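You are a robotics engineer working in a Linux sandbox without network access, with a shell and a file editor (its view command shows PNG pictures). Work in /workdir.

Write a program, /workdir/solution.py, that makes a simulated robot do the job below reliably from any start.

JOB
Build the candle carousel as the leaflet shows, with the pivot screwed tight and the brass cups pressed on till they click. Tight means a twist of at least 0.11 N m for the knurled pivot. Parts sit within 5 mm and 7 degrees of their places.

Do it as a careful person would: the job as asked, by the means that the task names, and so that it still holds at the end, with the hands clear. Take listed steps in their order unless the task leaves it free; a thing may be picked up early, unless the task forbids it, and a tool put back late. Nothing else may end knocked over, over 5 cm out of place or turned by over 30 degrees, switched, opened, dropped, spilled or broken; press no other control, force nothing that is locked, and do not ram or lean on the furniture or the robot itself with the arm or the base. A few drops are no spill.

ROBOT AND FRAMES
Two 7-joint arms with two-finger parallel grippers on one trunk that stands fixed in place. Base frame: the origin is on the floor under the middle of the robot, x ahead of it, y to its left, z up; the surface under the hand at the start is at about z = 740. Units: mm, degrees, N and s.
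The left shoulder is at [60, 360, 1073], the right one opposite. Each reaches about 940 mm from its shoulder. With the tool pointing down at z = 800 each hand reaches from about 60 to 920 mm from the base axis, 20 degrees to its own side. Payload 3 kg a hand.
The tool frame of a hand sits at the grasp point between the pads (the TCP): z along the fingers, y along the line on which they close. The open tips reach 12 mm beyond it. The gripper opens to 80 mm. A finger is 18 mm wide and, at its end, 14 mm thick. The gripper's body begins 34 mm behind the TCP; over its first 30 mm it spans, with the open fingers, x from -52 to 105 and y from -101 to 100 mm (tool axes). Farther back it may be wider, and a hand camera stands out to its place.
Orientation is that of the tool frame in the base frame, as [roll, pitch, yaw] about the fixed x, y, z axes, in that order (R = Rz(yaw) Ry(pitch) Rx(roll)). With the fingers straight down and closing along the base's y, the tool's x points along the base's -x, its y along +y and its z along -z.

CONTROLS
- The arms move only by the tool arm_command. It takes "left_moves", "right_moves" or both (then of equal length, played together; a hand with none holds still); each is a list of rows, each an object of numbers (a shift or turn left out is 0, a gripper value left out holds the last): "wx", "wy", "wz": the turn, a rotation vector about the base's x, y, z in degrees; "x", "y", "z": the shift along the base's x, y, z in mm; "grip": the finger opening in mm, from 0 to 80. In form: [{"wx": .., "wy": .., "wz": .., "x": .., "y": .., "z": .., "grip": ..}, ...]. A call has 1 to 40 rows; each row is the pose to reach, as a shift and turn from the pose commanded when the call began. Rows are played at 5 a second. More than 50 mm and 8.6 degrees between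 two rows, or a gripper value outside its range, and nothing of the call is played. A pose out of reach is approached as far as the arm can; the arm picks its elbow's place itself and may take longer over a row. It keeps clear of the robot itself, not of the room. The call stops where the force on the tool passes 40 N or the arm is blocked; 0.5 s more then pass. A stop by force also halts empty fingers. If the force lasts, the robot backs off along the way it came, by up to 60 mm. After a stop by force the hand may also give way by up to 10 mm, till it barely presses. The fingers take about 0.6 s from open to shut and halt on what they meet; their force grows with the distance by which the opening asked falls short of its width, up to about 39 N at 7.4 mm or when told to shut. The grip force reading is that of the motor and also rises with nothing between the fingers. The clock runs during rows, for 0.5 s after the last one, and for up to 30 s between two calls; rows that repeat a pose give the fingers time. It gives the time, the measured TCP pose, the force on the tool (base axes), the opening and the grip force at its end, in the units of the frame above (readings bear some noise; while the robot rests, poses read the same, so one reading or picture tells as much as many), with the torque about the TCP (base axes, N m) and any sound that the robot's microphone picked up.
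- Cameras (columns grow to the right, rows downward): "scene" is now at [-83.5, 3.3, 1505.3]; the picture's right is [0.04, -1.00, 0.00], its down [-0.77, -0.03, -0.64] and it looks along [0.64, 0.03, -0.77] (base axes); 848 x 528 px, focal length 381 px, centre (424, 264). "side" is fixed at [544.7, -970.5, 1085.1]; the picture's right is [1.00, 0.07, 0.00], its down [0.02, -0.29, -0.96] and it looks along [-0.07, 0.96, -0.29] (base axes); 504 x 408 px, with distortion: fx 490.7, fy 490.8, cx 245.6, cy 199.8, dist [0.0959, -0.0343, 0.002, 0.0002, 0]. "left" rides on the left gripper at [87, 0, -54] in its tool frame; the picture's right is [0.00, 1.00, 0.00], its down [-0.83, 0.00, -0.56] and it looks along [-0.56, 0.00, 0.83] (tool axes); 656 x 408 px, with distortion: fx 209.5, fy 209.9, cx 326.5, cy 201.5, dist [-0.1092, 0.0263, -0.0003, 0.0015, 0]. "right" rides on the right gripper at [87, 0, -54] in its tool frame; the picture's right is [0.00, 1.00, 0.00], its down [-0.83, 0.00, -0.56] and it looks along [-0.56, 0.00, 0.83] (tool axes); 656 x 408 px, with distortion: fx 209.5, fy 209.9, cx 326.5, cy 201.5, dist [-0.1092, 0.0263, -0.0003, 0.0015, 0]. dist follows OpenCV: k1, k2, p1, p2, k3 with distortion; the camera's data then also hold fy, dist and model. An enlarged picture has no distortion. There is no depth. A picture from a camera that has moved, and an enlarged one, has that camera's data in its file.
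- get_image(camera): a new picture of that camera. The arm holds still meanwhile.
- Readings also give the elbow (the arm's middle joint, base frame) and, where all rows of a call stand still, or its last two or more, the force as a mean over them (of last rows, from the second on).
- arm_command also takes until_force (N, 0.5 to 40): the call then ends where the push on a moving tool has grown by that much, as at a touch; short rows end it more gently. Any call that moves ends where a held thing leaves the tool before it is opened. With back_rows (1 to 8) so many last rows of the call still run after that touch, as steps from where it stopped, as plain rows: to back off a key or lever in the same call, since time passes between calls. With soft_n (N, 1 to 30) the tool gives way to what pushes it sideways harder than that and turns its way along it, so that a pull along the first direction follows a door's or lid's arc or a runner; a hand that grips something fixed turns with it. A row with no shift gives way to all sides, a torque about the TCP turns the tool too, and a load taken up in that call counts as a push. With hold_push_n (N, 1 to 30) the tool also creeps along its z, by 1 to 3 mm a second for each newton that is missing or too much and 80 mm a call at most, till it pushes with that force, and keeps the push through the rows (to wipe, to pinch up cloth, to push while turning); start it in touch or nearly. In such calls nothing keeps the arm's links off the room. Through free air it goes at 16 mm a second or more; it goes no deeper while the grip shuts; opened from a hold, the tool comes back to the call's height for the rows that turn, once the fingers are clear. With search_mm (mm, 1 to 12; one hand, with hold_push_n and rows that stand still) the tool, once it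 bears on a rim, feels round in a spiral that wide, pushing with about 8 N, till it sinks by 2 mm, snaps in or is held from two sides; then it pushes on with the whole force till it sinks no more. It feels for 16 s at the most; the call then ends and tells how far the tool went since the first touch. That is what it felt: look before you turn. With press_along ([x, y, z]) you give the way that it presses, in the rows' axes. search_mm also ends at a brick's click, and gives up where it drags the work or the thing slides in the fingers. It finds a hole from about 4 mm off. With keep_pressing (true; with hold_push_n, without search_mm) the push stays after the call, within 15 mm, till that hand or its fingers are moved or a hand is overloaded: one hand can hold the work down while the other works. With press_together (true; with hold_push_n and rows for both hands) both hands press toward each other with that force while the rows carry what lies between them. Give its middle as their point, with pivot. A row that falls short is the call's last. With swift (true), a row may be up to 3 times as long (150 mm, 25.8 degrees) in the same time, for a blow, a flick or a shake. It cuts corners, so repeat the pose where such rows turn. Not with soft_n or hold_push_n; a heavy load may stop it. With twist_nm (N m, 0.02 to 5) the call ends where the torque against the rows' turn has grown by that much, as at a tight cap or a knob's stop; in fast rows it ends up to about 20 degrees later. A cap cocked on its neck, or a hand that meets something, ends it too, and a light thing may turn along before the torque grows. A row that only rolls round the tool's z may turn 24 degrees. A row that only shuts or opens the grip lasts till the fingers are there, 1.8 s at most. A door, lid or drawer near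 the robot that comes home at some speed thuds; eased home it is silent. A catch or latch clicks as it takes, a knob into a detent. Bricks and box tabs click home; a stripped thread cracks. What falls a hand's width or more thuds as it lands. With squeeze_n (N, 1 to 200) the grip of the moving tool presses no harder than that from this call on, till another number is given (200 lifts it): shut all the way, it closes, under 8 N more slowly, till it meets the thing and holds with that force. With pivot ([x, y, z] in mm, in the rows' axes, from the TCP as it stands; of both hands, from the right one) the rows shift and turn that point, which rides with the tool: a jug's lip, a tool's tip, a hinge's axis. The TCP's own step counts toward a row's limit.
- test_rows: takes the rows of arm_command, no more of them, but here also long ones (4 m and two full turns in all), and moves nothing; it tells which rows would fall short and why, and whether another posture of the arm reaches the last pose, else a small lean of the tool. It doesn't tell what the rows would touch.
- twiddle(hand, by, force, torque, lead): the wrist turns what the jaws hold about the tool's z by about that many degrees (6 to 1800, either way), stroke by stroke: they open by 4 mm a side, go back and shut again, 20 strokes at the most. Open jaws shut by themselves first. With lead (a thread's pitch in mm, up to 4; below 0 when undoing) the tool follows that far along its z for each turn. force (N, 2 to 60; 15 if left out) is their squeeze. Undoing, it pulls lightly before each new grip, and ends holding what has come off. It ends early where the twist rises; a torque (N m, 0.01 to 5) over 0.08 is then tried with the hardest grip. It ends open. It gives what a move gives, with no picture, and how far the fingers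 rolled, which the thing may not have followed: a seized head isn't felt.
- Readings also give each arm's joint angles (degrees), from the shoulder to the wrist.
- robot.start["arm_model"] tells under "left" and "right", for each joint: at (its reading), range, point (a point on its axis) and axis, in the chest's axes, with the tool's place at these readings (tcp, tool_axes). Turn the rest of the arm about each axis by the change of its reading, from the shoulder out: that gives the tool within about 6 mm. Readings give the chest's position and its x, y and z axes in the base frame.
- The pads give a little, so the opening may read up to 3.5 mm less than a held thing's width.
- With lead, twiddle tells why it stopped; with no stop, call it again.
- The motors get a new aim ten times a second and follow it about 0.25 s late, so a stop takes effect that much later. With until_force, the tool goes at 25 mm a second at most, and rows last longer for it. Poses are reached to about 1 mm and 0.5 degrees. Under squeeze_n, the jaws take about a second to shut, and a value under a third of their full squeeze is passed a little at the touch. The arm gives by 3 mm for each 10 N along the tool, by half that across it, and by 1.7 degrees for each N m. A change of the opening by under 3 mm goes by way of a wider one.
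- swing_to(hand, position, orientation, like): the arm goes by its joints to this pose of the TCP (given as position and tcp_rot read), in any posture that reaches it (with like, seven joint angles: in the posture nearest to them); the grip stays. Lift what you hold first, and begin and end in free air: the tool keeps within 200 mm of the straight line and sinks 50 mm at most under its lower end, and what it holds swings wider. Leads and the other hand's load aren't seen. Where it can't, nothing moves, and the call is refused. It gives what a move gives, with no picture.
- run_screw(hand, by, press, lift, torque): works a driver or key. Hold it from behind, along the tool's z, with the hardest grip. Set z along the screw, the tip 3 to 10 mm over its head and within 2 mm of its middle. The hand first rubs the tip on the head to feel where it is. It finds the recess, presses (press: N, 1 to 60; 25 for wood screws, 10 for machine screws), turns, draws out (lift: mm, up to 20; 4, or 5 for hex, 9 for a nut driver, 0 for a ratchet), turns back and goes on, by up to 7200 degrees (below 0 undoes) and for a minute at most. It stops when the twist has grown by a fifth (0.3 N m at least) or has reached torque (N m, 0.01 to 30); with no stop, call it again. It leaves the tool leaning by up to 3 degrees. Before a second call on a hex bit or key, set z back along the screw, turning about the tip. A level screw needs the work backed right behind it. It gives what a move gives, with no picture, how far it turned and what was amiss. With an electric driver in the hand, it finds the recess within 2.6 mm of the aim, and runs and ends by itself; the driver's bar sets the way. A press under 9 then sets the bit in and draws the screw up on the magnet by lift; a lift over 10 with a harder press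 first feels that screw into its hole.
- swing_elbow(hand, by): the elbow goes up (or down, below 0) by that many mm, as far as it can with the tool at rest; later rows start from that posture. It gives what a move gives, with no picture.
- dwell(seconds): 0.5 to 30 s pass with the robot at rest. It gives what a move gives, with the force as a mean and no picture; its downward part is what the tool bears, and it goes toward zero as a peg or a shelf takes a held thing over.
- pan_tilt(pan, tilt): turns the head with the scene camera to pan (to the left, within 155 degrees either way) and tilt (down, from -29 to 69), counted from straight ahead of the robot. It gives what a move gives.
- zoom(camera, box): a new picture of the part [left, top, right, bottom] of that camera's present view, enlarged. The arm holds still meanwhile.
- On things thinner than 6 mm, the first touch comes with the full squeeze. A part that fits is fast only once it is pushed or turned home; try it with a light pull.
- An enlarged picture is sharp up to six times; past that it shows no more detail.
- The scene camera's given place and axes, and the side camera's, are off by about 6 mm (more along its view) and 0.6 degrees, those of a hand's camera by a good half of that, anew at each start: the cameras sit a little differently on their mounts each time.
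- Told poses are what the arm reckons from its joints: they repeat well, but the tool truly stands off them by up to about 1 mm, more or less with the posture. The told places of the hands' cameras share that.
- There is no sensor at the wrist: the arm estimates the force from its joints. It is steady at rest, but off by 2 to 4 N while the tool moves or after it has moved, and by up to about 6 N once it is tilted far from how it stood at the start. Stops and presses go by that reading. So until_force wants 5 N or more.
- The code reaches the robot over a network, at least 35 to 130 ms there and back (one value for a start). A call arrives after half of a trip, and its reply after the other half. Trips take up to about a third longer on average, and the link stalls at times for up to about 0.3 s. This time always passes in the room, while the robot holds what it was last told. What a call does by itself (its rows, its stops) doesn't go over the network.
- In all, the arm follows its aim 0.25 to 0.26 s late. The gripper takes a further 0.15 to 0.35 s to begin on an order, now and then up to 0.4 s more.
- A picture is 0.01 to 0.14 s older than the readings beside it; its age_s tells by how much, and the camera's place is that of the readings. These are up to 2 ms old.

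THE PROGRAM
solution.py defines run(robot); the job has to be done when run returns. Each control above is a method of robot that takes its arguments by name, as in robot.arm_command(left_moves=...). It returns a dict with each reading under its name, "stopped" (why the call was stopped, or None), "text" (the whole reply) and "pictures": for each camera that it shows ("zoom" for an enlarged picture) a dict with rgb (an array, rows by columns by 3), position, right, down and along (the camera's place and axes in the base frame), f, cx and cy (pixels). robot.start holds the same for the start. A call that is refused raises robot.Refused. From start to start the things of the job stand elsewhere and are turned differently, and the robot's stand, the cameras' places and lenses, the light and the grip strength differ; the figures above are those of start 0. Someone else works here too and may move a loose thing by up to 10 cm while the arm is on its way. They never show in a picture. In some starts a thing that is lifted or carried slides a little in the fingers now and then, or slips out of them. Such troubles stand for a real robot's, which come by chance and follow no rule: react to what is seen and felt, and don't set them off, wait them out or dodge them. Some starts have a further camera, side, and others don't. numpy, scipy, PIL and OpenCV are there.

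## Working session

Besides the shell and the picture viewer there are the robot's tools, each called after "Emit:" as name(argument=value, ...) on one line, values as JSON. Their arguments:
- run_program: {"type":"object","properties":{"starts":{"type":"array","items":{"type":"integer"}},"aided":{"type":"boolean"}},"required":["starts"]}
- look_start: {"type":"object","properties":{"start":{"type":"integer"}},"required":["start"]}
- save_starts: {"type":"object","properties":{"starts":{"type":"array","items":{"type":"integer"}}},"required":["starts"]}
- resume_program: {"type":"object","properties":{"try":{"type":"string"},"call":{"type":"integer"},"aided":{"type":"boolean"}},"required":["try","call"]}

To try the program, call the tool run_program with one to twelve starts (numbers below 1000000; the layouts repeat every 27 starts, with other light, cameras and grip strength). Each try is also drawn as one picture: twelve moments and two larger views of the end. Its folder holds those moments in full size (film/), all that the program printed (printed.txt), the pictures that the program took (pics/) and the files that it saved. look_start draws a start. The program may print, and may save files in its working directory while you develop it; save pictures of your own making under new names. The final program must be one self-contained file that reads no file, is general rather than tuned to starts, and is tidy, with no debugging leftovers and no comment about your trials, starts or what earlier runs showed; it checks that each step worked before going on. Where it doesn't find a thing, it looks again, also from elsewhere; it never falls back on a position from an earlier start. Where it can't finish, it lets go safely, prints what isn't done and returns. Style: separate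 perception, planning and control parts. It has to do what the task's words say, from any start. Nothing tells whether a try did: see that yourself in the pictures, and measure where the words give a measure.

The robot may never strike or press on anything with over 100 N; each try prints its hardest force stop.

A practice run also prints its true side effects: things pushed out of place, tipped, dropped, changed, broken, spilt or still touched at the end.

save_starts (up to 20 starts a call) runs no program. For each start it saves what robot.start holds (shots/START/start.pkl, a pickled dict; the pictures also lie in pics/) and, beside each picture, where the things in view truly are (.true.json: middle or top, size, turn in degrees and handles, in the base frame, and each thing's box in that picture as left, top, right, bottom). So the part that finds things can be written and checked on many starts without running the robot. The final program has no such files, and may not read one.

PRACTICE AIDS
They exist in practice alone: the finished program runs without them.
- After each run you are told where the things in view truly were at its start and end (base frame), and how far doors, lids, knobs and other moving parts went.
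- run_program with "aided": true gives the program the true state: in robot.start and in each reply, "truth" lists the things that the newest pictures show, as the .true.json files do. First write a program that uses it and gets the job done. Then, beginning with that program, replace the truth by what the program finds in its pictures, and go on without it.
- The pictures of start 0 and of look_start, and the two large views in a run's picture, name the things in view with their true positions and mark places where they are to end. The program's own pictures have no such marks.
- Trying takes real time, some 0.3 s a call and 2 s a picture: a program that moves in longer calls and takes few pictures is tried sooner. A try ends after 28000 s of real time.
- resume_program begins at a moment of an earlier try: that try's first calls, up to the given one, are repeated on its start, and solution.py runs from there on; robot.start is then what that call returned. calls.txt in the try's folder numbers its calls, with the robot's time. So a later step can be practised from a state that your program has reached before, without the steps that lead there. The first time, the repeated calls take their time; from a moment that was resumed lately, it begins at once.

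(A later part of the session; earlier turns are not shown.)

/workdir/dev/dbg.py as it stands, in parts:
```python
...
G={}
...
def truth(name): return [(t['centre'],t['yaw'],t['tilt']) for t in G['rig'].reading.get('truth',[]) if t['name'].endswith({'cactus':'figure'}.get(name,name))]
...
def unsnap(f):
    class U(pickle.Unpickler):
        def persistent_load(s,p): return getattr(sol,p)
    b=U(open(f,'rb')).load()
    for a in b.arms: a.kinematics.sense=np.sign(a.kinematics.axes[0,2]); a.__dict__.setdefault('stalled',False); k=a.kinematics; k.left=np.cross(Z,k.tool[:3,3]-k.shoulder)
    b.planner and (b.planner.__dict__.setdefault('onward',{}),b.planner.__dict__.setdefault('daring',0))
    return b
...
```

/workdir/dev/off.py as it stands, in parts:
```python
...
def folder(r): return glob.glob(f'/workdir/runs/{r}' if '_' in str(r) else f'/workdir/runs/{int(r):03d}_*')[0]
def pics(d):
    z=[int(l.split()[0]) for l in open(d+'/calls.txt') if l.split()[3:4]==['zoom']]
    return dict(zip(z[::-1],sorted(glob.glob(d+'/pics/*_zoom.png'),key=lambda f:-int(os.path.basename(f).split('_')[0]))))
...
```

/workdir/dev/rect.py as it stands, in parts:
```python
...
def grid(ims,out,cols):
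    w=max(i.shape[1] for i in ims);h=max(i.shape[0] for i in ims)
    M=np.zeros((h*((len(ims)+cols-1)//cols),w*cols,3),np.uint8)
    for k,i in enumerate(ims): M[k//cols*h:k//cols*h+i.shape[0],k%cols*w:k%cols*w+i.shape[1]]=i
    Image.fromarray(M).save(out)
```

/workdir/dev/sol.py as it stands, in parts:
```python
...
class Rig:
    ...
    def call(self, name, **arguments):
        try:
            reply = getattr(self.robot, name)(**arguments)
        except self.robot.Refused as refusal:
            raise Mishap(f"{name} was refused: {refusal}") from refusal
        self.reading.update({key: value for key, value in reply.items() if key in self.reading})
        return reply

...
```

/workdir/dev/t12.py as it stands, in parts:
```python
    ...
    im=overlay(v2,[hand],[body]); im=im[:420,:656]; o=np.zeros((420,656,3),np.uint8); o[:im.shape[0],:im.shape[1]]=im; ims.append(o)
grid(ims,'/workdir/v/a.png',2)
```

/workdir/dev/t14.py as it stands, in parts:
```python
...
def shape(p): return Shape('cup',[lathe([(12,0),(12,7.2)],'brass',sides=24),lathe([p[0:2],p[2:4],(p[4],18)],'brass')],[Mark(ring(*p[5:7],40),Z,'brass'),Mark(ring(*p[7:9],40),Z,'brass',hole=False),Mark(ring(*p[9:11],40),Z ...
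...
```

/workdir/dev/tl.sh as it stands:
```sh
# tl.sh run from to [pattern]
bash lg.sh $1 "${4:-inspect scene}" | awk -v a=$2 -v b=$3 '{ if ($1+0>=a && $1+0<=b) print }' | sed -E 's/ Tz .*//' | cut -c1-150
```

```bash
cd /workdir/dev; cat lg.sh; bash tl.sh 027_start6 730 1012
```

```text
# lg.sh run [grep -v pattern]
for d in /workdir/runs/$1*; do echo "== $d"; sed -E 's/ c[0-9]+ / /; s/  */ /g; s/\[ /[/g; s/\. / /g; s/ ?\.?\]/]/g' $d/log.txt | grep -vE "${2:-inspect scene}" | cut -c1-190; done
730s #506 load hub w55.2 0.94 d [0 -0 -0] [0.1 -0 0]
730s #508 holder turntable [631.4 91.8 782.7] t0.1 y117.3 0.86/390 [0 -0.5 15.9]
734s #510 load hub w55.2 0.88 d [-0 -0 0] [0.1 -0 0]
734s #512 holder turntable [631.3 91.9 782.6] t0.3 y117.6 0.86/356 [0.3 -0.6 15.8]
746s #521 lower 21.0/1 18.4/1 16.1/0 9.1/2 0.9/1 0.6/4 0.5/7 0.6/2 False
749s #525 holder turntable [631.4 91.9 782.6] t0.2 y117.7 0.85/291 [0.1 -0.3 15.8]
749s #526 confirm hub True [631.8 91.7 918.6] ([632.0, 91.0, 919.0], -92.0, 0)
749s #526 >> a hub is in place
749s #526 plan vane 6 left cost 2.4 pick [791 458 759] lean11 yaw-102 1.7 put [668 111 938] lean0 yaw-152 0.8 
756s #529 study vane [792.6 480.8 746.8] [-29.2 9.6 78.7] 0.85 moved [1.3 0.8] ([793.0, 480.0, 746.0], 79.0, 31)
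756s #529 plan vane 1 left cost 2.3 pick [786 459 761] lean11 yaw-101 1.5 put [668 111 938] lean0 yaw-152 0.7 
763s #534 load vane w7.2 0.96 d [-0.4 0.1 -0.3] [0 2.9 -0.3]
768s #536 load vane w7.2 0.96 d [0.2 -0.1 0.2] [0.1 -3.7 0.2]
768s #539 holder hub [631.7 92 910.6] t0.3 y117.9 0.97/103 [-0.5 -0.6 127.8]
771s #541 load vane w7.2 0.93 d [-0.1 -0 0] [0 0 0]
771s #544 holder hub [631.9 92.2 910.6] t0.2 y117.7 0.86/48 [-0.4 -0.7 127.7]
783s #553 lower 14.5/1 11.9/2 9.1/1 2.7/2 0.7/3 0.7/5 0.6/7 0.7/3 False
786s #558 holder hub [631.6 92 911] t0.6 y117.4 0.92/319 [0.3 -0.2 128.3]
786s #559 confirm vane True [690 122.2 927] ([690.0, 122.0, 926.0], 28.0, 3)
786s #559 >> a vane is in place
786s #559 plan vane 5 left cost 2.5 pick [841 344 759] lean10 yaw-38 1.7 put [634 133 938] lean1 yaw-93 0.8 
795s #562 study vane [819.3 361.6 746.9] [-29.2 9.4 141.5] 0.77 moved [1.3 0.7] ([820.0, 361.0, 746.0], 141.0, 31)
795s #562 plan vane 1 left cost 1.5 pick [835 346 761] lean11 yaw-38 0.7 put [634 133 938] lean1 yaw-93 0.8 
803s #567 load vane w7.2 0.98 d [-0.6 -0.1 0.9] [-0.2 2.5 0.2]
808s #569 load vane w7.2 0.93 d [0.2 0 0.1] [-0.1 0.2 -0.1]
808s #572 holder hub [631.8 91.7 910.8] t0.6 y118.0 0.81/126 [-0.5 -0.3 128.1]
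812s #574 load vane w7.2 0.96 d [-0 0 -0] [-0 0 -0]
812s #577 holder hub [631.7 91.9 910.5] t0.4 y118.3 0.89/88 [-0.4 -0.3 128]
824s #586 lower 15.4/1 12.7/1 10.3/2 2.6/3 0.6/2 0.2/5 0.4/8 0.4/4 False
827s #591 holder hub [632.2 92.1 910.8] t0.7 y118.2 0.67/358 [0.3 -0.4 128]
827s #592 confirm vane False [634.4 157.7 927] ([635.0, 157.0, 923.0], 88.0, 6)
834s #596 holder hub [632.2 91.8 911.1] t0.4 y119.1 0.82/485 [-0.4 -0.3 128.2]
834s #597 confirm vane False [633.2 157.5 927.3] ([635.0, 157.0, 923.0], 88.0, 6)
834s #599 study vane [634.4 158.1 922.9] [0.9 6 88] 0.95 moved [0.4 0.4] ([635.0, 157.0, 923.0], 88.0, 6)
834s #599 >> trying again: the vane doesn't sit right
834s #599 plan vane 5 left cost -0.0 pick [634 135 936] lean18 yaw88 -1.0 put [668 71 938] lean12 yaw-31 0.8 
845s #602 study vane [634.4 157.8 923.6] [0.9 6.4 88] 1.00 moved [0.1 0.1] ([635.0, 157.0, 923.0], 88.0, 6)
845s #602 plan vane 1 left cost -1.4 pick [634 135 937] lean18 yaw88 -1.9 put [633 134 938] lean12 yaw89 0.3 
852s #607 load vane w7.2 0.85 d [0.1 0.1 0.9] [-0.1 -0.2 0.1]
854s #609 load vane w7.2 0.84 d [0 0 -0.1] [-0.1 0.1 -0]
854s #612 holder hub [631.7 92.4 910.7] t0.2 y118.0 0.25/453 [-0.1 -0.1 128]
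860s #614 load vane w7.2 0.86 d [0.2 -0 -0] [-0.1 -0.1 -0.1]
860s #617 holder hub [630.3 92.6 910.7] t0.5 y120.0 0.27/439 [0.1 -0 128]
865s #619 load vane w7.2 0.85 d [0.1 0 0] [-0.1 -0 -0]
865s #622 holder hub [631.3 92.9 910.7] t0.5 y118.8 0.25/437 [-0.6 -0.2 128]
878s #630 lower 14.5/1 12.5/1 9.7/2 2.2/2 1.2/2 0.8/4 0.8/4 False
882s #635 holder hub [631.9 92.4 910.9] t0.2 y119.0 0.85/512 [0.1 -0.1 128.1]
882s #636 confirm vane False [633 158 927.4] ([633.0, 157.0, 923.0], 89.0, 6)
891s #640 holder hub [631.6 91.8 910.7] t0.4 y120.5 0.81/478 [-0.3 -0.3 128.2]
891s #641 confirm vane False [631.1 157.5 926.9] ([633.0, 157.0, 923.0], 89.0, 6)
891s #643 study vane [632 158 923] [2 5.7 89.5] 0.96 moved [0.2 0.2] ([633.0, 157.0, 923.0], 89.0, 6)
891s #643 >> trying again: the vane doesn't sit right
891s #643 plan vane 5 left cost 0.2 pick [631 135 936] lean20 yaw-91 -0.8 put [595 113 938] lean12 yaw-29 0.7 
900s #646 study vane [632.3 158.5 923.5] [2.1 5.6 89.5] 0.98 moved [0.2 0] ([633.0, 157.0, 923.0], 89.0, 6)
900s #646 plan vane 1 left cost -1.2 pick [632 136 936] lean30 yaw-90 -1.7 put [631 134 937] lean24 yaw-89 0.0 
908s #651 load vane w7.4 0.98 d [0.7 0.1 0.5] [-0.5 -0.1 0.2]
910s #653 load vane w7.4 1.00 d [0 0 0.1] [-0.1 0.1 0]
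910s #656 holder hub [631.4 92.7 910.5] t0.3 y120.7 0.04/40 [0 0 128]
914s #658 load vane w7.4 0.99 d [-0 -0 0] [-0 0 0]
914s #661 holder hub [631.1 92.5 910.9] t0.4 y120.6 0.06/59 [-0.1 0.1 128.1]
926s #670 lower 14.6/4 12.5/4 9.6/3 2.6/3 0.7/2 0.3/5 0.1/7 0.3/4 False
929s #675 holder hub [631.7 92.1 910.9] t0.4 y120.4 0.57/262 [-0.2 0.2 128.2]
929s #676 confirm vane False [631.3 157.8 927.1] ([631.0, 157.0, 923.0], 91.0, 6)
937s #680 holder hub [632.2 91.9 911] t0.7 y121.9 0.80/478 [-0.3 -0.3 128.1]
937s #681 confirm vane False [630.1 157.6 926.8] ([631.0, 157.0, 923.0], 91.0, 6)
937s #683 study vane [631.1 158.1 922.7] [1.7 6.1 90.9] 0.98 moved [0.2 0.3] ([631.0, 157.0, 923.0], 91.0, 6)
937s #683 >> trying again: the vane doesn't sit right
937s #683 plan vane 5 left cost 0.3 pick [632 133 936] lean18 yaw-90 -0.9 put [597 111 938] lean24 yaw-28 0.7 
946s #686 study vane [630.8 158.2 922.8] [2.2 6 90.8] 1.00 moved [0.1 0.1] ([631.0, 157.0, 923.0], 91.0, 6)
946s #686 plan vane 1 left cost -1.2 pick [631 133 936] lean18 yaw-90 -1.7 put [631 132 937] lean23 yaw-88 0.0 
953s #691 load vane w7.4 0.95 d [0.2 0 -0.3] [0 -0.4 -0.1]
956s #693 load vane w7.4 0.96 d [0.1 -0 0] [-0 -0.1 0]
956s #696 holder hub [632.1 92 910.6] t0.2 y122.2 0.08/130 [0.3 -0.5 127.8]
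960s #698 load vane w7.4 0.98 d [0 -0 -0] [-0 0 0]
960s #701 holder hub [631 91.2 910.7] t0.1 y123.4 0.11/208 [0.2 0.8 128.1]
972s #710 lower 15.1/1 12.9/0 10.4/0 3.0/0 1.2/0 0.5/3 0.2/6 0.6/1 False
975s #715 holder hub [631.7 92 910.7] t0.3 y123.7 0.54/324 [0.3 -0.3 127.9]
975s #716 confirm vane False [627.5 157.5 927.1] ([627.0, 157.0, 923.0], 94.0, 7)
983s #720 holder hub [632.1 92.1 910.9] t0.2 y125.6 0.78/469 [-0.1 -0.4 128.2]
983s #721 confirm vane False [625.7 157.5 927.3] ([627.0, 157.0, 923.0], 94.0, 7)
983s #723 study vane [627 157.9 922.7] [2.1 6.4 94.4] 0.97 moved [0.3 0.3] ([627.0, 157.0, 923.0], 94.0, 7)
983s #723 >> trying again: the vane doesn't sit right
983s #723 plan vane 5 left cost 0.3 pick [626 134 935] lean22 yaw-84 -0.5 put [595 109 938] lean0 yaw-24 0.7 
991s #726 study vane [626.9 157.8 922.6] [2.1 6.4 94.3] 0.94 moved [0.2 0.3] ([627.0, 157.0, 923.0], 94.0, 7)
991s #726 plan vane 1 left cost -0.4 pick [626 134 935] lean22 yaw-84 -1.2 put [595 109 938] lean0 yaw-24 0.8 
998s #731 load vane w8.2 0.64 d [-2.1 0.2 -0] [0.8 -1.9 -1.2]
1002s #732 travel off [10.9 0.6] [20.4 13.2 5 114.3 -2.1 53.9 0.9]
1002s #733 load vane w7.4 0.90 d [2.1 -0.2 -12.7] [-0.8 -18.6 0.9]
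1002s #736 holder hub [632.3 91.6 910.9] t0.2 y125.5 0.17/146 [-0.4 0.1 128]
1002s #736 >> trying again: the vane or its seat has moved
1002s #737 load vane w7.4 0.90 d [0.1 -0 -0.6] [-0.1 -1.1 0.1]
1008s #738 !! left ['stopped in row 8 (left hand): the force on the tool passed its limit at 40 N (the readings are from after the stop); the commande
1008s #738 >> trying again: the left arm stopped: stopped in row 8 (left hand): the force on the tool passed its limit at 40 N (the readings are from 
1008s #739 load vane w7.7 0.99 d [6.7 0.1 -12.5] [0.2 -21.7 -0.1]
```

View /workdir/runs/027_start8/film.png

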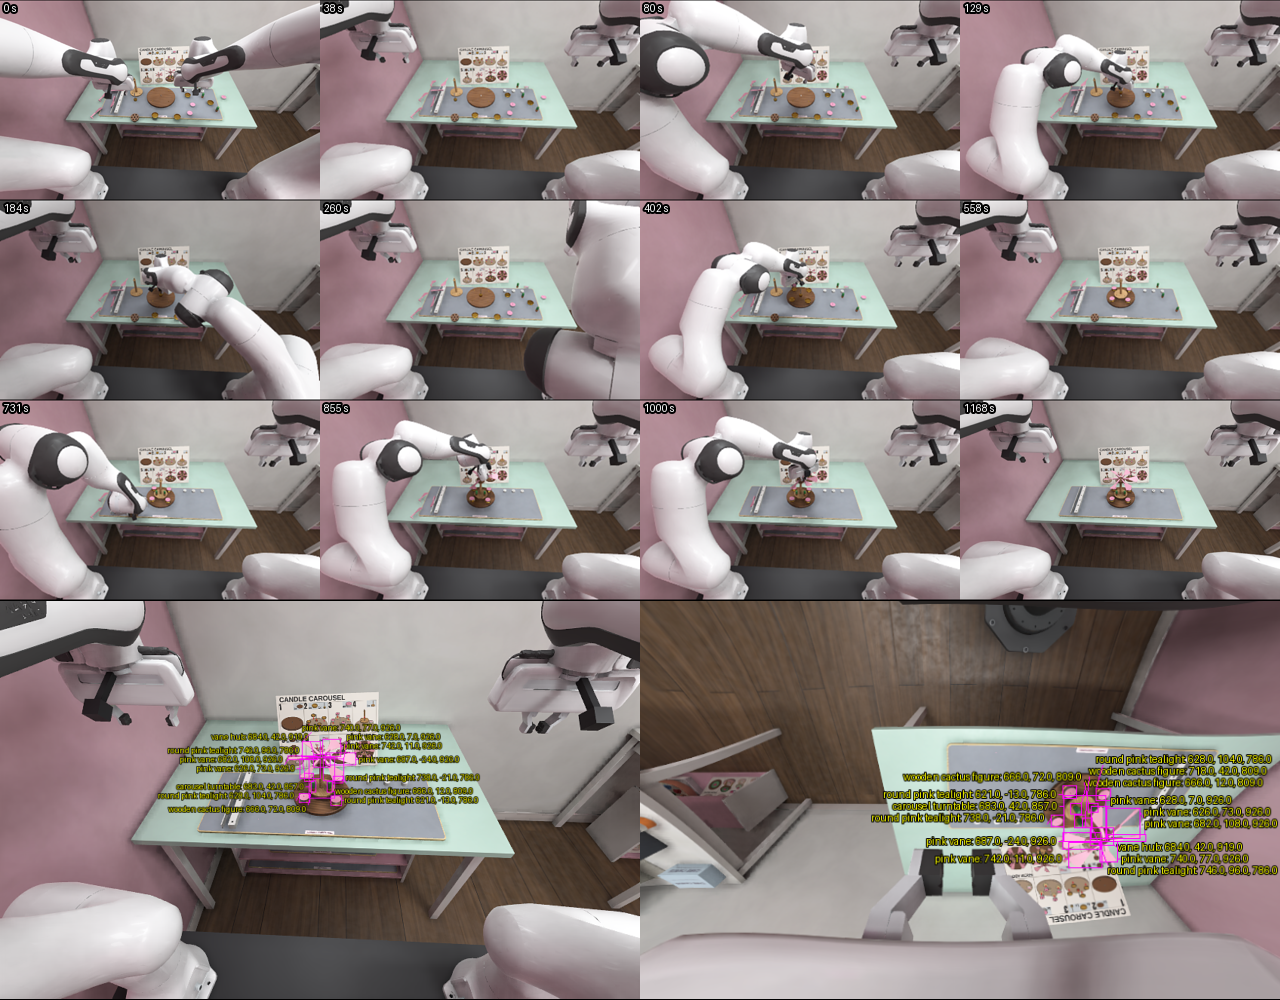

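```bash
cd /workdir/dev; bash tl.sh 027_start9 735 830 'load|inspect scene'; bash tl.sh 027_start10 820 945 'load|inspect scene'; for s in 8 9 10; do echo $s; bash lg.sh 027_start$s | grep 'confirm vane' | sed -E 's/.*(True|False).*\(/\1 /' | tr '\n' ' '; done
```

```text
743s #536 lower 15.3/1 12.9/1 10.4/2 3.1/1 1.4/-0 1.1/3 1.2/1 False
746s #541 holder hub [684.2 -59.4 911.2] t0.4 y118.1 0.92/326 [0.5 -0.2 128.2]
746s #542 confirm vane True [686.5 6.2 927.5] ([686.0, 6.0, 926.0], 88.0, 3)
746s #542 >> a vane is in place
746s #542 plan vane 5 left cost 2.8 pick [621 268 785] lean3 yaw-90 1.6 put [650 -38 940] lean0 yaw-32 1.0 
754s #545 study vane [622.1 292.6 771.4] [0.5 5.7 90] 1.00 moved [0.2 0.4] ([622.0, 292.0, 771.0], 90.0, 6)
754s #545 plan vane 1 left cost 2.0 pick [622 269 786] lean6 yaw-90 0.7 put [650 -38 940] lean0 yaw-32 1.0 
766s #555 holder hub [684.5 -59.6 911.3] t0.1 y118.3 0.90/132 [0.2 0.3 127.9]
769s #560 holder hub [684.7 -59.4 911.1] t0.4 y118.5 0.94/103 [0.3 -0.1 127.9]
780s #569 lower 15.0/1 12.6/0 9.8/2 3.2/1 1.1/1 0.3/3 0.2/4 0.4/2 False
784s #574 holder hub [684.6 -58.8 911.1] t1.0 y118.7 0.65/387 [0.1 0.9 127.9]
784s #575 confirm vane False [628.6 -24.5 927.2] ([628.0, -24.0, 923.0], 148.0, 6)
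790s #579 holder hub [684.6 -58.7 911.2] t0.7 y118.9 0.67/435 [0.9 -0.3 127.9]
790s #580 confirm vane False [628.4 -24.6 927.2] ([628.0, -24.0, 923.0], 148.0, 6)
790s #582 study vane [628.6 -24.5 923.4] [0.7 6.5 148.4] 0.99 moved [0.1 0.4] ([628.0, -24.0, 923.0], 148.0, 6)
790s #582 >> trying again: the vane doesn't sit right
790s #582 plan vane 5 right cost -0.1 pick [648 -37 937] lean7 yaw148 -0.9 put [720 -39 938] lean1 yaw29 0.8 
804s #586 study vane [628.2 -24.8 924] [1.1 6.4 148.3] 0.96 moved [4.2 2.1] ([628.0, -24.0, 923.0], 148.0, 6)
804s #586 plan vane 4 left cost 2.9 pick [778 329 768] lean15 yaw84 1.9 put [720 -39 938] lean1 yaw29 1.0 
816s #590 study vane [783.6 350.4 752.5] [-29.4 13.9 83.4] 0.94 moved [1 0.3] ([784.0, 351.0, 752.0], 83.0, 33)
816s #590 plan vane 1 left cost 1.9 pick [779 329 768] lean15 yaw84 1.0 put [720 -39 938] lean1 yaw29 1.0 
828s #600 holder hub [684.3 -59 911.6] t0.5 y119.1 0.76/514 [0.1 -0.2 128.3]
826s #569 lower 14.8/-0 12.7/1 10.4/-1 2.8/0 0.8/1 0.5/4 0.5/6 0.7/3 False
829s #574 holder hub [577.5 -59.9 911.5] t0.6 y-135.0 0.85/328 [-0.4 0.5 128.5]
829s #575 confirm vane True [594.5 3.6 927.5] ([595.0, 4.0, 924.0], 75.0, 5)
829s #575 >> a vane is in place
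829s #575 plan vane 5 left cost 2.7 pick [571 268 785] lean3 yaw-90 1.5 put [549 -31 940] lean1 yaw-45 1.0 
837s #578 study vane [573.6 292.8 771.5] [0.7 5.4 89.9] 1.00 moved [0.4 0.1] ([574.0, 292.0, 771.0], 90.0, 6)
837s #578 plan vane 1 left cost 1.8 pick [574 269 786] lean5 yaw-90 0.6 put [549 -31 940] lean1 yaw-45 1.0 
849s #588 holder hub [577.2 -59.9 911.1] t0.5 y-135.4 0.93/158 [0.3 -0.4 128]
854s #593 holder hub [577.5 -59.8 910.9] t0.5 y-134.8 0.92/97 [-0.2 -0.2 128]
866s #602 lower 15.0/-0 12.6/1 10.3/1 2.7/1 0.8/1 0.3/3 0.2/7 0.6/3 False
869s #607 holder hub [577.2 -59.2 911.1] t0.8 y-134.4 0.61/400 [-0.2 -0.3 128]
869s #608 confirm vane False [530.3 -13.1 927.2] ([531.0, -13.0, 923.0], 135.0, 6)
876s #612 holder hub [577.2 -59.1 911.1] t0.6 y-133.9 0.64/436 [-0.7 -0.5 128]
876s #613 confirm vane False [530 -13.5 927.4] ([531.0, -13.0, 923.0], 135.0, 6)
876s #615 study vane [530.3 -12.8 923.7] [1 6 134.9] 1.00 moved [0.1 0.4] ([531.0, -13.0, 923.0], 135.0, 6)
876s #615 >> trying again: the vane doesn't sit right
876s #615 plan vane 5 right cost -0.1 pick [547 -29 937] lean6 yaw135 -0.9 put [617 -47 938] lean1 yaw16 0.8 
891s #619 study vane [530.5 -13.3 922.9] [1.3 6.1 135] 0.98 moved [0.2 0.5] ([531.0, -13.0, 923.0], 135.0, 6)
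891s #619 plan vane 1 right cost -1.6 pick [547 -30 936] lean6 yaw135 -1.7 put [548 -30 938] lean1 yaw136 0.1 
898s #623 !! right ['stopped in row 8 (right hand): the held thing left the tool; the commanded pose is now the measured one'] [547.5 -29.7 981] [27.5
898s #623 >> trying again: the right arm stopped: stopped in row 8 (right hand): the held thing left the tool; the commanded pose is now the measured 
900s #625 inspect right +vane[469 43 773]t32
900s #625 >> trying again: the vane slipped out of the fingers
900s #625 plan vane 5 right cost 2.1 pick [482 24 786] lean20 yaw137 1.3 put [538 -70 939] lean1 yaw-164 0.9 
908s #627 inspect right -vane[469 43 773]
908s #628 plan vane 4 left cost 2.8 pick [522 269 784] lean5 yaw90 1.8 put [617 -47 938] lean1 yaw16 1.0 
920s #632 study vane [521.8 291.5 771.8] [-0 6.2 90.1] 0.95 moved [0.5 0.6] ([522.0, 292.0, 771.0], 90.0, 6)
920s #632 plan vane 1 left cost 1.7 pick [522 268 787] lean6 yaw90 0.5 put [617 -47 940] lean1 yaw16 1.0 
933s #642 >> trying again: the base isn't where it was
938s #650 holder hub [575 -78.5 911.7] t0.3 y-46.5 0.74/337 [-0.1 0.3 128.3]
938s #650 >> trying again: the vane or its seat has moved
8
True [741.0, 74.0, 926.0], 29.0, 3) True [626.0, 75.0, 926.0], 150.0, 3) True [684.0, -24.0, 926.0], -90.0, 3) True [741.0, 9.0, 926.0], -30.0, 3) True [628.0, 7.0, 926.0], -148.0, 3) True [682.0, 108.0, 926.0], 92.0, 3) True [626.0, 73.0, 926.0], 152.0, 3) True [628.0, 7.0, 926.0], -148.0, 3) True [687.0, -24.0, 926.0], -88.0, 3) True [742.0, 11.0, 926.0], -28.0, 3) True [740.0, 77.0, 926.0], 32.0, 3) True [682.0, 108.0, 926.0], 92.0, 3) 9
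True [686.0, 6.0, 926.0], 88.0, 3) False [628.0, -24.0, 923.0], 148.0, 6) False [628.0, -24.0, 923.0], 148.0, 6) True [742.0, -27.0, 925.0], 29.0, 5) True [627.0, -92.0, 927.0], -150.0, 4) True [741.0, -93.0, 926.0], -30.0, 3) True [685.0, -125.0, 926.0], -90.0, 3) True [627.0, -27.0, 926.0], 150.0, 3) True [627.0, -93.0, 926.0], -150.0, 3) True [685.0, -125.0, 926.0], -90.0, 3) True [741.0, -92.0, 926.0], -30.0, 3) True [741.0, -26.0, 926.0], 30.0, 3) True [684.0, 6.0, 926.0], 90.0, 3) 10
True [595.0, 4.0, 924.0], 75.0, 5) False [531.0, -13.0, 923.0], 135.0, 6) False [531.0, -13.0, 923.0], 135.0, 6) True [622.0, -31.0, 926.0], 45.0, 3) True [639.0, -95.0, 926.0], -15.0, 3) True [610.0, -134.0, 926.0], -58.0, 3) 
```

```bash
cd /workdir/dev; cat off.py; cat > tr.py <<'F'
# tr.py run from to names: truth over snapshots
from off import *
run,a,b,names=sys.argv[1],int(sys.argv[2]),int(sys.argv[3]),sys.argv[4].split(',')
last=None
for f in sorted(glob.glob(f'/workdir/runs/{run}/snap/*.pkl'),key=lambda f:int(os.path.basename(f).split('_')[0])):
    n=int(os.path.basename(f).split('_')[0])
    if a<=n<=b:
        B=unsnap(f); G['rig']=B.rig
        s=' | '.join(' '.join(f"{[int(v) for v in c]}y{y:.0f}t{t}" for c,y,t in truth(k)) for k in names).replace(', ',' ')
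        if s!=last: print(n,f"{B.rig.reading['time']:.0f}s",s); last=s
F
python tr.py 027_start10 560 700 hub,turntable,pivot
```

```text
"""offline replay helpers"""
from dbg import *
import dbg, glob
from rect import load, grid
def folder(r): return glob.glob(f'/workdir/runs/{r}' if '_' in str(r) else f'/workdir/runs/{int(r):03d}_*')[0]
def pics(d):
    z=[int(l.split()[0]) for l in open(d+'/calls.txt') if l.split()[3:4]==['zoom']]
    return dict(zip(z[::-1],sorted(glob.glob(d+'/pics/*_zoom.png'),key=lambda f:-int(os.path.basename(f).split('_')[0]))))
class Replay:
    """serves the saved zoom pictures from call n+1 on"""
    class Refused(Exception): pass
    def __init__(s,d,n): s.d,s.n,s.pics=d,n,pics(d)
    def zoom(s,camera,box):
        s.n+=1; return {'pictures':{'zoom':load(s.pics[s.n])},'text':'','stopped':None}
def at(r,name):
    d=folder(r); f=glob.glob(f'{d}/snap/{name}*')[0]; b=unsnap(f); b.rig.robot=Replay(d,int(os.path.basename(f).split('_')[0]))
    look=b.rig.look; b.views=[]
    def l(*a): v=look(*a); b.views.append(v); return v
    b.rig.look=l
    return b
def snaps(r,tag): return sorted(int(os.path.basename(f).split('_')[0]) for f in glob.glob(f'{folder(r)}/snap/*_{tag}.pkl'))
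def survey(r):
    b=at(r,f"{snaps(r,'inspect')[0]}_inspect"); b.eyes.survey(); return b
def crop(view,im,p,mm=60,size=220):
    c=view.pixels(p); h=mm*view.scale(p); M=np.float32([[size/2/h,0,size/2-c[0]*size/2/h],[0,size/2/h,size/2-c[1]*size/2/h]])
    return cv2.warpAffine(im,M,(size,size))
class Mosaic:
    class Refused(Exception): pass
    def __init__(s,d,L): s.big,s.L=cv2.imread(d+'/mosaic.png'),L
    def zoom(s,camera,box):
        L=s.L; l,t,r,b=box; k=min(848/(r-l),528/(b-t)); w,h=round((r-l)*k),round((b-t)*k)
        big=s.big[max(0,int(t*6)-12):int(b*6)+12,max(0,int(l*6)-12):int(r*6)+12]; ox,oy=max(0,int(l*6)-12),max(0,int(t*6)-12)
        if k<5: big=cv2.GaussianBlur(big,(0,0),.6*np.sqrt((6/k)**2-1.2))
        M=np.float32([[6/k,0,6*l+3/k-.5-ox],[0,6/k,6*t+3/k-.5-oy]])
        rgb=cv2.warpAffine(big,M,(w,h),flags=cv2.WARP_INVERSE_MAP|cv2.INTER_CUBIC)
        return {'pictures':{'zoom':{**L,'rgb':rgb,'f':L['f']*k,'cx':(L['cx']-l)*k,'cy':(L['cy']-t)*k}},'text':'','stopped':None}
def mosaics(): return {int(f.split('start')[1].split('/')[0]):os.path.dirname(f) for f in sorted(glob.glob('/workdir/runs/*/mosaic.png'))}
def from_mosaic(st):
    d=mosaics()[st]; b=unsnap(glob.glob(d+'/snap/*_mosaic.pkl')[0]); b.rig.robot=Mosaic(d,b.rig.lenses['scene'])
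    G['rig']=b.rig; b.rig.reading['truth']=pickle.load(open(d+'/truth.pkl','rb'))
    return b
571 829s [578 -59 919]y-106t2 | [577 -59 857]y136t0 | [578 -60 806]y145t0
582 844s [578 -60 919]y-106t0 | [577 -59 857]y136t0 | [578 -60 806]y145t0
604 869s [577 -60 920]y-105t3 | [577 -60 857]y136t0 | [578 -60 806]y145t0
623 898s [577 -60 920]y-105t4 | [577 -60 857]y136t0 | [578 -60 806]y145t0
626 908s [578 -60 920]y-94t4 | [578 -60 857]y141t0 | [578 -60 806]y145t0
630 920s [575 -78 920]y-16t3 | [575 -78 857]y164t0 | [575 -78 806]y155t0
672 970s [575 -78 919]y-15t0 | [575 -78 857]y164t0 | [575 -78 806]y155t0
```

```bash
cd /workdir/dev; ls ../runs/027_start10/film; sed -n '620,634p' ../runs/027_start10/calls.txt | cut -c1-150; cat > pv.py <<'F'
# pv.py run call...: raw zoom pictures
from off import *
P=pics(folder(sys.argv[1])); ims=[]
for n in sys.argv[2:]:
    im=np.array(Image.open(P[int(n)]).convert('RGB')); k=min(640/im.shape[1],400/im.shape[0]); im=cv2.resize(im,None,fx=k,fy=k); o=np.zeros((400,640,3),np.uint8); o[:im.shape[0],:im.shape[1]]=im; cv2.putText(o,n,(2,14),0,.5,(255,0,0)); ims.append(o)
grid(ims,'/workdir/v/a.png',min(2,len(ims)))
F
python pv.py 027_start10 625 627 628 631; cat src/e_kin.py
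```

```text
00_0s.png
01_48s.png
02_86s.png
03_148s.png
04_236s.png
05_367s.png
06_508s.png
07_710s.png
08_876s.png
09_1085s.png
10_1291s.png
11_1538s.png
620 892.8 s arm_command
621 894.7 s arm_command
622 895.7 s arm_command
623 898.3 s arm_command
624 900.1 s arm_command
625 900.2 s zoom
626 907.6 s arm_command
627 907.7 s zoom
628 908.0 s zoom
629 915.1 s arm_command
630 920.1 s arm_command
631 920.3 s zoom
632 920.5 s zoom
633 922.2 s arm_command
634 924.0 s arm_command
# ======================================================================================
# Planning: kinematics
# ======================================================================================

def lean_and_yaw(poses):
    """Splits tool poses into a lean (a level rotation vector) after a yaw from the pose DOWN."""
    x, z = poses[..., :3, 0], poses[..., :3, 2]
    axis = np.cross(-Z, z)
    sine = norm(axis, axis=-1, keepdims=True)
    upright = x[..., :2] + z[..., :2] * x[..., 2:] / np.maximum(1 - z[..., 2:], 1e-6)
    return (axis / np.maximum(sine, 1e-9) * np.degrees(np.arctan2(sine, -z[..., 2:])),
            np.degrees(np.arctan2(-upright[..., 1], -upright[..., 0])))


class Kinematics:
    """One arm's joints, from the model that the robot gives at the start. Works on many poses at once."""
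    STRETCHED = 32.0   # the elbow's bend below which the arm is too near its full stretch
    GIRTH = 68.0

    def __init__(self, model, chest):
        self.home = np.array(model["at"])
        self.low, self.high = np.array(model["range"], float).T
        self.low[3] = self.STRETCHED
        self.points = moved(chest, model["point"])
        self.axes = np.array([unit(chest[:3, :3] @ axis) for axis in model["axis"]])
        self.tool = chest @ frame(np.array(model["tool_axes"]).T, model["tcp"])
        self.skews = np.array([np.cross(np.eye(3), axis) for axis in self.axes])
        self.shoulder = self.points[0]
        self.left = np.cross(Z, self.tool[:3, 3] - self.shoulder)
        self.sense = np.sign(self.axes[0, 2])   # the two arms count their joints' angles in mirror image

    def forward(self, joints):
        """The tool's poses, and a point and the direction of each joint's axis."""
        a = np.radians(joints - self.home)[..., None, None]
        links = np.tile(np.eye(4), (len(joints), 7, 1, 1))
        links[..., :3, :3] += np.sin(a) * self.skews + (1 - np.cos(a)) * (self.skews @ self.skews)
        links[..., :3, 3] = self.points - (links[..., :3, :3] @ self.points[..., None])[..., 0]
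        for i in range(1, 7):
            links[:, i] = links[:, i - 1] @ links[:, i]
        points = (links[..., :3, :3] @ self.points[..., None])[..., 0] + links[..., :3, 3]
        return links[:, 6] @ self.tool, points, (links[..., :3, :3] @ self.axes[..., None])[..., 0]

    def rough(self, poses):
        """Joint angles as if the whole arm lay in one upright plane."""
        fingers = poses[:, :3, 2]
        reach = poses[:, :3, 3] - 210 * fingers - self.shoulder
        bearing = np.arctan2(reach[:, 1], reach[:, 0])
        lean = np.arctan2(fingers[:, 0] * np.cos(bearing) + fingers[:, 1] * np.sin(bearing), -fingers[:, 2])
        out, up = norm(reach[:, :2], axis=1) - 88 * np.cos(lean), reach[:, 2] - 88 * np.sin(lean)
        fold = np.degrees(np.arccos(np.minimum(np.hypot(out, up) / 720, 0.98)))
        shoulder, elbow = 75 - np.degrees(np.arctan2(up, out)) - 1.1 * fold, 27 + 2 * fold
        wrist, bearing = np.maximum(180 - shoulder - elbow - np.degrees(lean), 20), np.degrees(bearing)
        return np.c_[self.sense * bearing, shoulder, 0 * fold, elbow, 0 * fold, wrist,
                     self.sense * (bearing - lean_and_yaw(poses)[1])]

    def inverse(self, poses):
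        """Joint angles with the elbow up, and the strain of each posture (inf: out of reach)."""
        poses = np.asarray(poses)
        joints = self.rough(poses)
        ease = np.array([1, 1, 0.3, 1, 1, 1, 1])
        for _ in range(16):
            tool, points, axes = self.forward(joints)
            twist = np.cross(tool[:, :3, :3], poses[:, :3, :3], axis=1).sum(2) / 2
            error = np.c_[poses[:, :3, 3] - tool[:, :3, 3], 4 * np.degrees(twist)]
            slope = np.concatenate([np.radians(np.cross(axes, tool[:, None, :3, 3] - points)), 4 * axes], 2) * ease[:, None]
            change = ease * (slope @ np.linalg.solve(slope.transpose(0, 2, 1) @ slope + 0.02 * np.eye(6), error[..., None]))[..., 0]
            joints += change / np.maximum(abs(change).max(1, keepdims=True) / 25, 1)
            joints[:, 3] = np.maximum(joints[:, 3], self.STRETCHED)
        middle = (self.low + self.high) / 2
        joints = middle + wrap(joints - middle)
        spare = np.minimum(joints - self.low, self.high - joints)
        strain = (np.clip(1 - spare / (28, 28, 28, 37, 28, 28, 34), 0, 1) ** 2).sum(1) * 2 + (joints[:, 4] / 110) ** 4
        return joints, np.where((norm(error, axis=1) < 1) & (spare.min(1) > 4), strain, np.inf)

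    def spine(self, joints):
        """Points along the arm's middle, from the shoulder to the wrist."""
        tool, points, _ = self.forward(joints)
        corners = points[:, 0], points[:, 2], points[:, 3], points[:, 4], points[:, 6] - 107 * tool[:, :3, 2]
        return np.concatenate([np.linspace(a, b, count, False, axis=1) for a, b, count in
                               zip(corners, corners[1:], (3, 1, 4, 1))] + [corners[-1][:, None]], 1)

    def forearm(self, joints):
        """The middles of balls of radius GIRTH that hold the arm from the elbow on. It bulges to one side."""
        spine, sideways = self.spine(joints), self.forward(joints)[2][:, 5:6] * np.sign(self.axes[5] @ self.left)
        return np.concatenate([spine[:, 4:], spine[:, 6:9] + 62 * sideways], 1).reshape(-1, 3)
```

View /workdir/v/a.png

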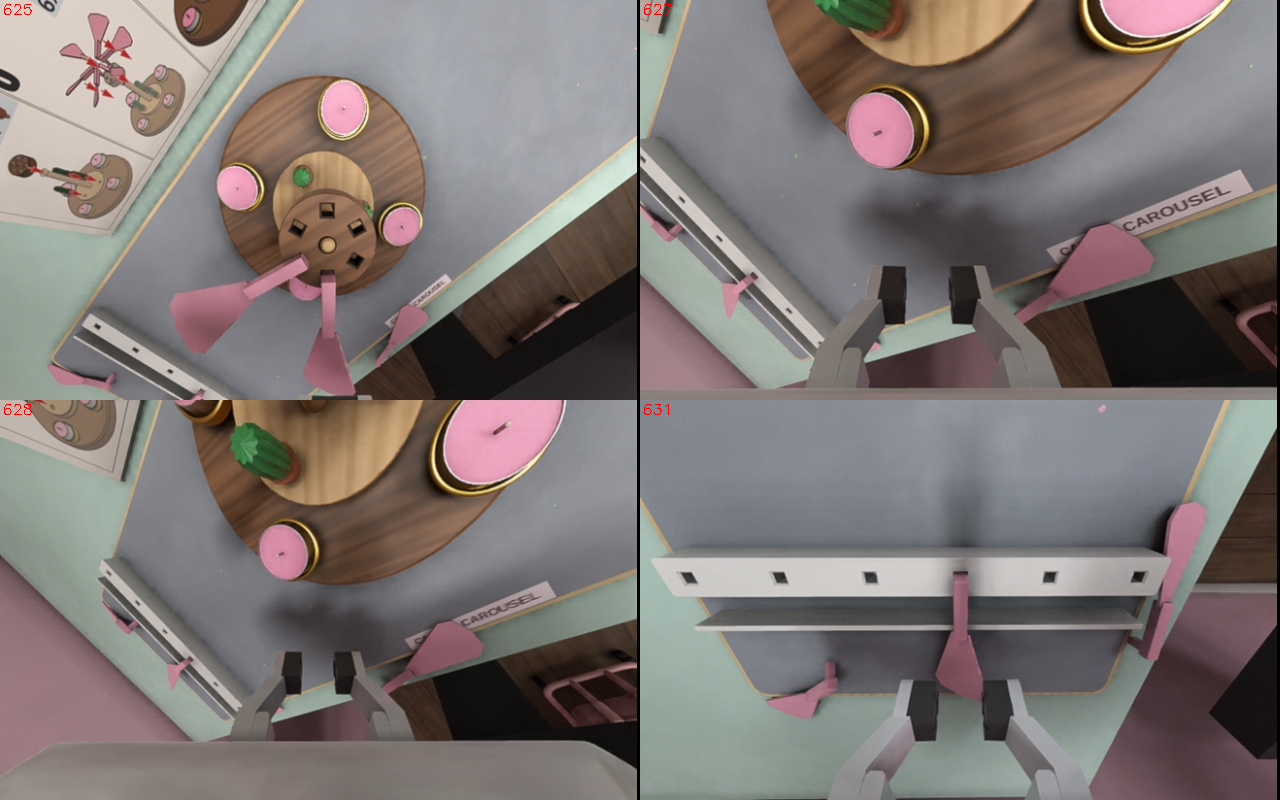

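```bash
cd /workdir/dev; bash tl.sh 027_start8 915 1085 | cut -c1-125; python tr.py 027_start8 640 800 hub
```

```text
917s #653 study vane [513.3 490.6 750.3] [-52.9 1.6 -24.2] 0.85 moved [1.6 0.3] ([514.0, 490.0, 749.0], -24.0, 53)
917s #653 plan vane 1 left cost 3.5 pick [494 506 761] lean21 yaw-24 2.4 put [648 21 941] lean0 yaw-150 0.9 
924s #658 load vane w10.1 0.07 d [0 0 0] [0 0 0]
931s #660 load vane w10.1 0.06 d [0 0 0] [0 0 0]
931s #663 holder hub [683.5 41.7 911.1] t0.3 y120.3 0.91/504 [-0.3 -0.3 128.3]
936s #665 load vane w10.1 0.06 d [0 0 0] [0 0 0]
936s #668 holder hub [683.6 41.6 911.2] t0.5 y120.3 0.90/481 [-0.1 -0.1 128.2]
945s #673 lower 15.2/0 13.1/2 12.6/4 12.7/3 False
947s #675 load vane w10.1 0.06 d [0 0 0] [0 0 0]
947s #678 holder hub [683.6 42.2 911.2] t0.5 y121.0 0.90/465 [0.6 -0.3 128.1]
955s #683 lower 15.3/0 13.3/1 12.7/4 12.9/2 False
956s #685 load vane w10.1 0.07 d [0 0 0] [0 0 0]
956s #688 holder hub [683.7 42 911.4] t0.5 y121.3 0.93/486 [0.6 -0.3 128.3]
966s #693 lower 15.2/0 13.1/3 12.8/5 13.0/2 False
967s #695 load vane w10.1 0.05 d [0 0 0] [0 0 0]
967s #698 holder hub [684 42.1 911.5] t0.4 y121.5 0.91/474 [0 -0.3 128.3]
976s #703 lower 15.3/1 13.0/2 12.3/5 12.4/4 False
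977s #705 load vane w10.1 0.08 d [0 0 0] [0 0 0]
977s #708 holder hub [684 42 911.3] t0.5 y121.8 0.92/477 [0 -0.5 128.2]
986s #713 lower 15.9/-1 13.3/1 12.9/6 13.1/2 False
987s #715 load vane w10.1 0.06 d [0 0 0] [0 0 0]
987s #718 holder hub [683.9 42.1 911.3] t0.5 y122.1 0.90/488 [-0.1 -0.3 128.1]
996s #723 lower 14.5/1 13.0/2 12.5/6 12.6/3 False
997s #725 load vane w10.1 0.06 d [0 0 0] [0 0 0]
997s #728 holder hub [684 42.3 911.2] t0.5 y122.2 0.90/474 [0 -0.4 128.1]
1002s #730 load vane w10.1 0.06 d [0 0 0] [0 0 0]
1002s #733 holder hub [684 42 911.4] t0.4 y122.2 0.91/484 [0.1 -0.3 128.3]
1010s #738 lower 15.0/1 13.2/4 12.9/6 13.0/5 False
1011s #740 load vane w10.1 0.06 d [0 0 0] [0 0 0]
1011s #743 holder hub [684.1 41.9 911.6] t0.4 y122.6 0.90/484 [0.1 -0.2 128.2]
1015s #745 load vane w10.1 0.07 d [0 0 0] [0 0 0]
1015s #748 holder hub [684.4 42 911.4] t0.3 y122.7 0.91/495 [-0.2 -0.5 128.1]
1023s #753 lower 14.5/1 13.0/3 12.6/5 12.8/2 False
1024s #754 >> trying again: the vane doesn't go onto its seat
1024s #755 load vane w10.1 0.07 d [0 0 0] [0 0 0]
1042s #760 lower 2.4/0 0.0/2 -1.4/1 False
1045s #764 study vane [532.1 -135.7 755.7] [-27.7 10.2 179.9] 0.95 moved [0.8 0.8] ([531.0, -136.0, 755.0], 180.0, 30)
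1045s #764 plan vane 2 right cost 2.3 pick [555 -138 770] lean11 yaw0 1.5 put [650 20 939] lean0 yaw33 0.9 
1056s #768 study vane [530.3 -135.5 755.5] [-27.8 10.5 180] 0.81 moved [1.1 0.4] ([531.0, -136.0, 755.0], 180.0, 30)
1056s #768 plan vane 1 right cost 1.7 pick [553 -138 770] lean12 yaw0 0.8 put [650 20 939] lean0 yaw33 0.9 
1063s #773 load vane w7.0 0.96 d [-0.5 -0.1 0.4] [0.1 4.1 0.1]
1067s #775 load vane w7.0 0.99 d [0.1 0 -0.1] [0.2 0 -0.1]
1067s #778 holder hub [683.4 42.7 911.3] t0.2 y122.2 0.80/197 [-0.6 -0.1 127.9]
1071s #780 load vane w7.0 0.97 d [0.1 -0 -0] [0.1 0.1 -0]
1071s #783 holder hub [683.3 42.6 911.1] t0.4 y122.3 0.81/193 [-0.7 -0.4 127.9]
1083s #792 lower 15.1/1 12.4/-0 10.5/-1 3.5/0 1.5/0 0.2/4 0.1/8 0.3/2 False
646 908s [683 42 919]y-90t0
674 947s [684 42 919]y-89t0
704 977s [684 42 919]y-88t0
```

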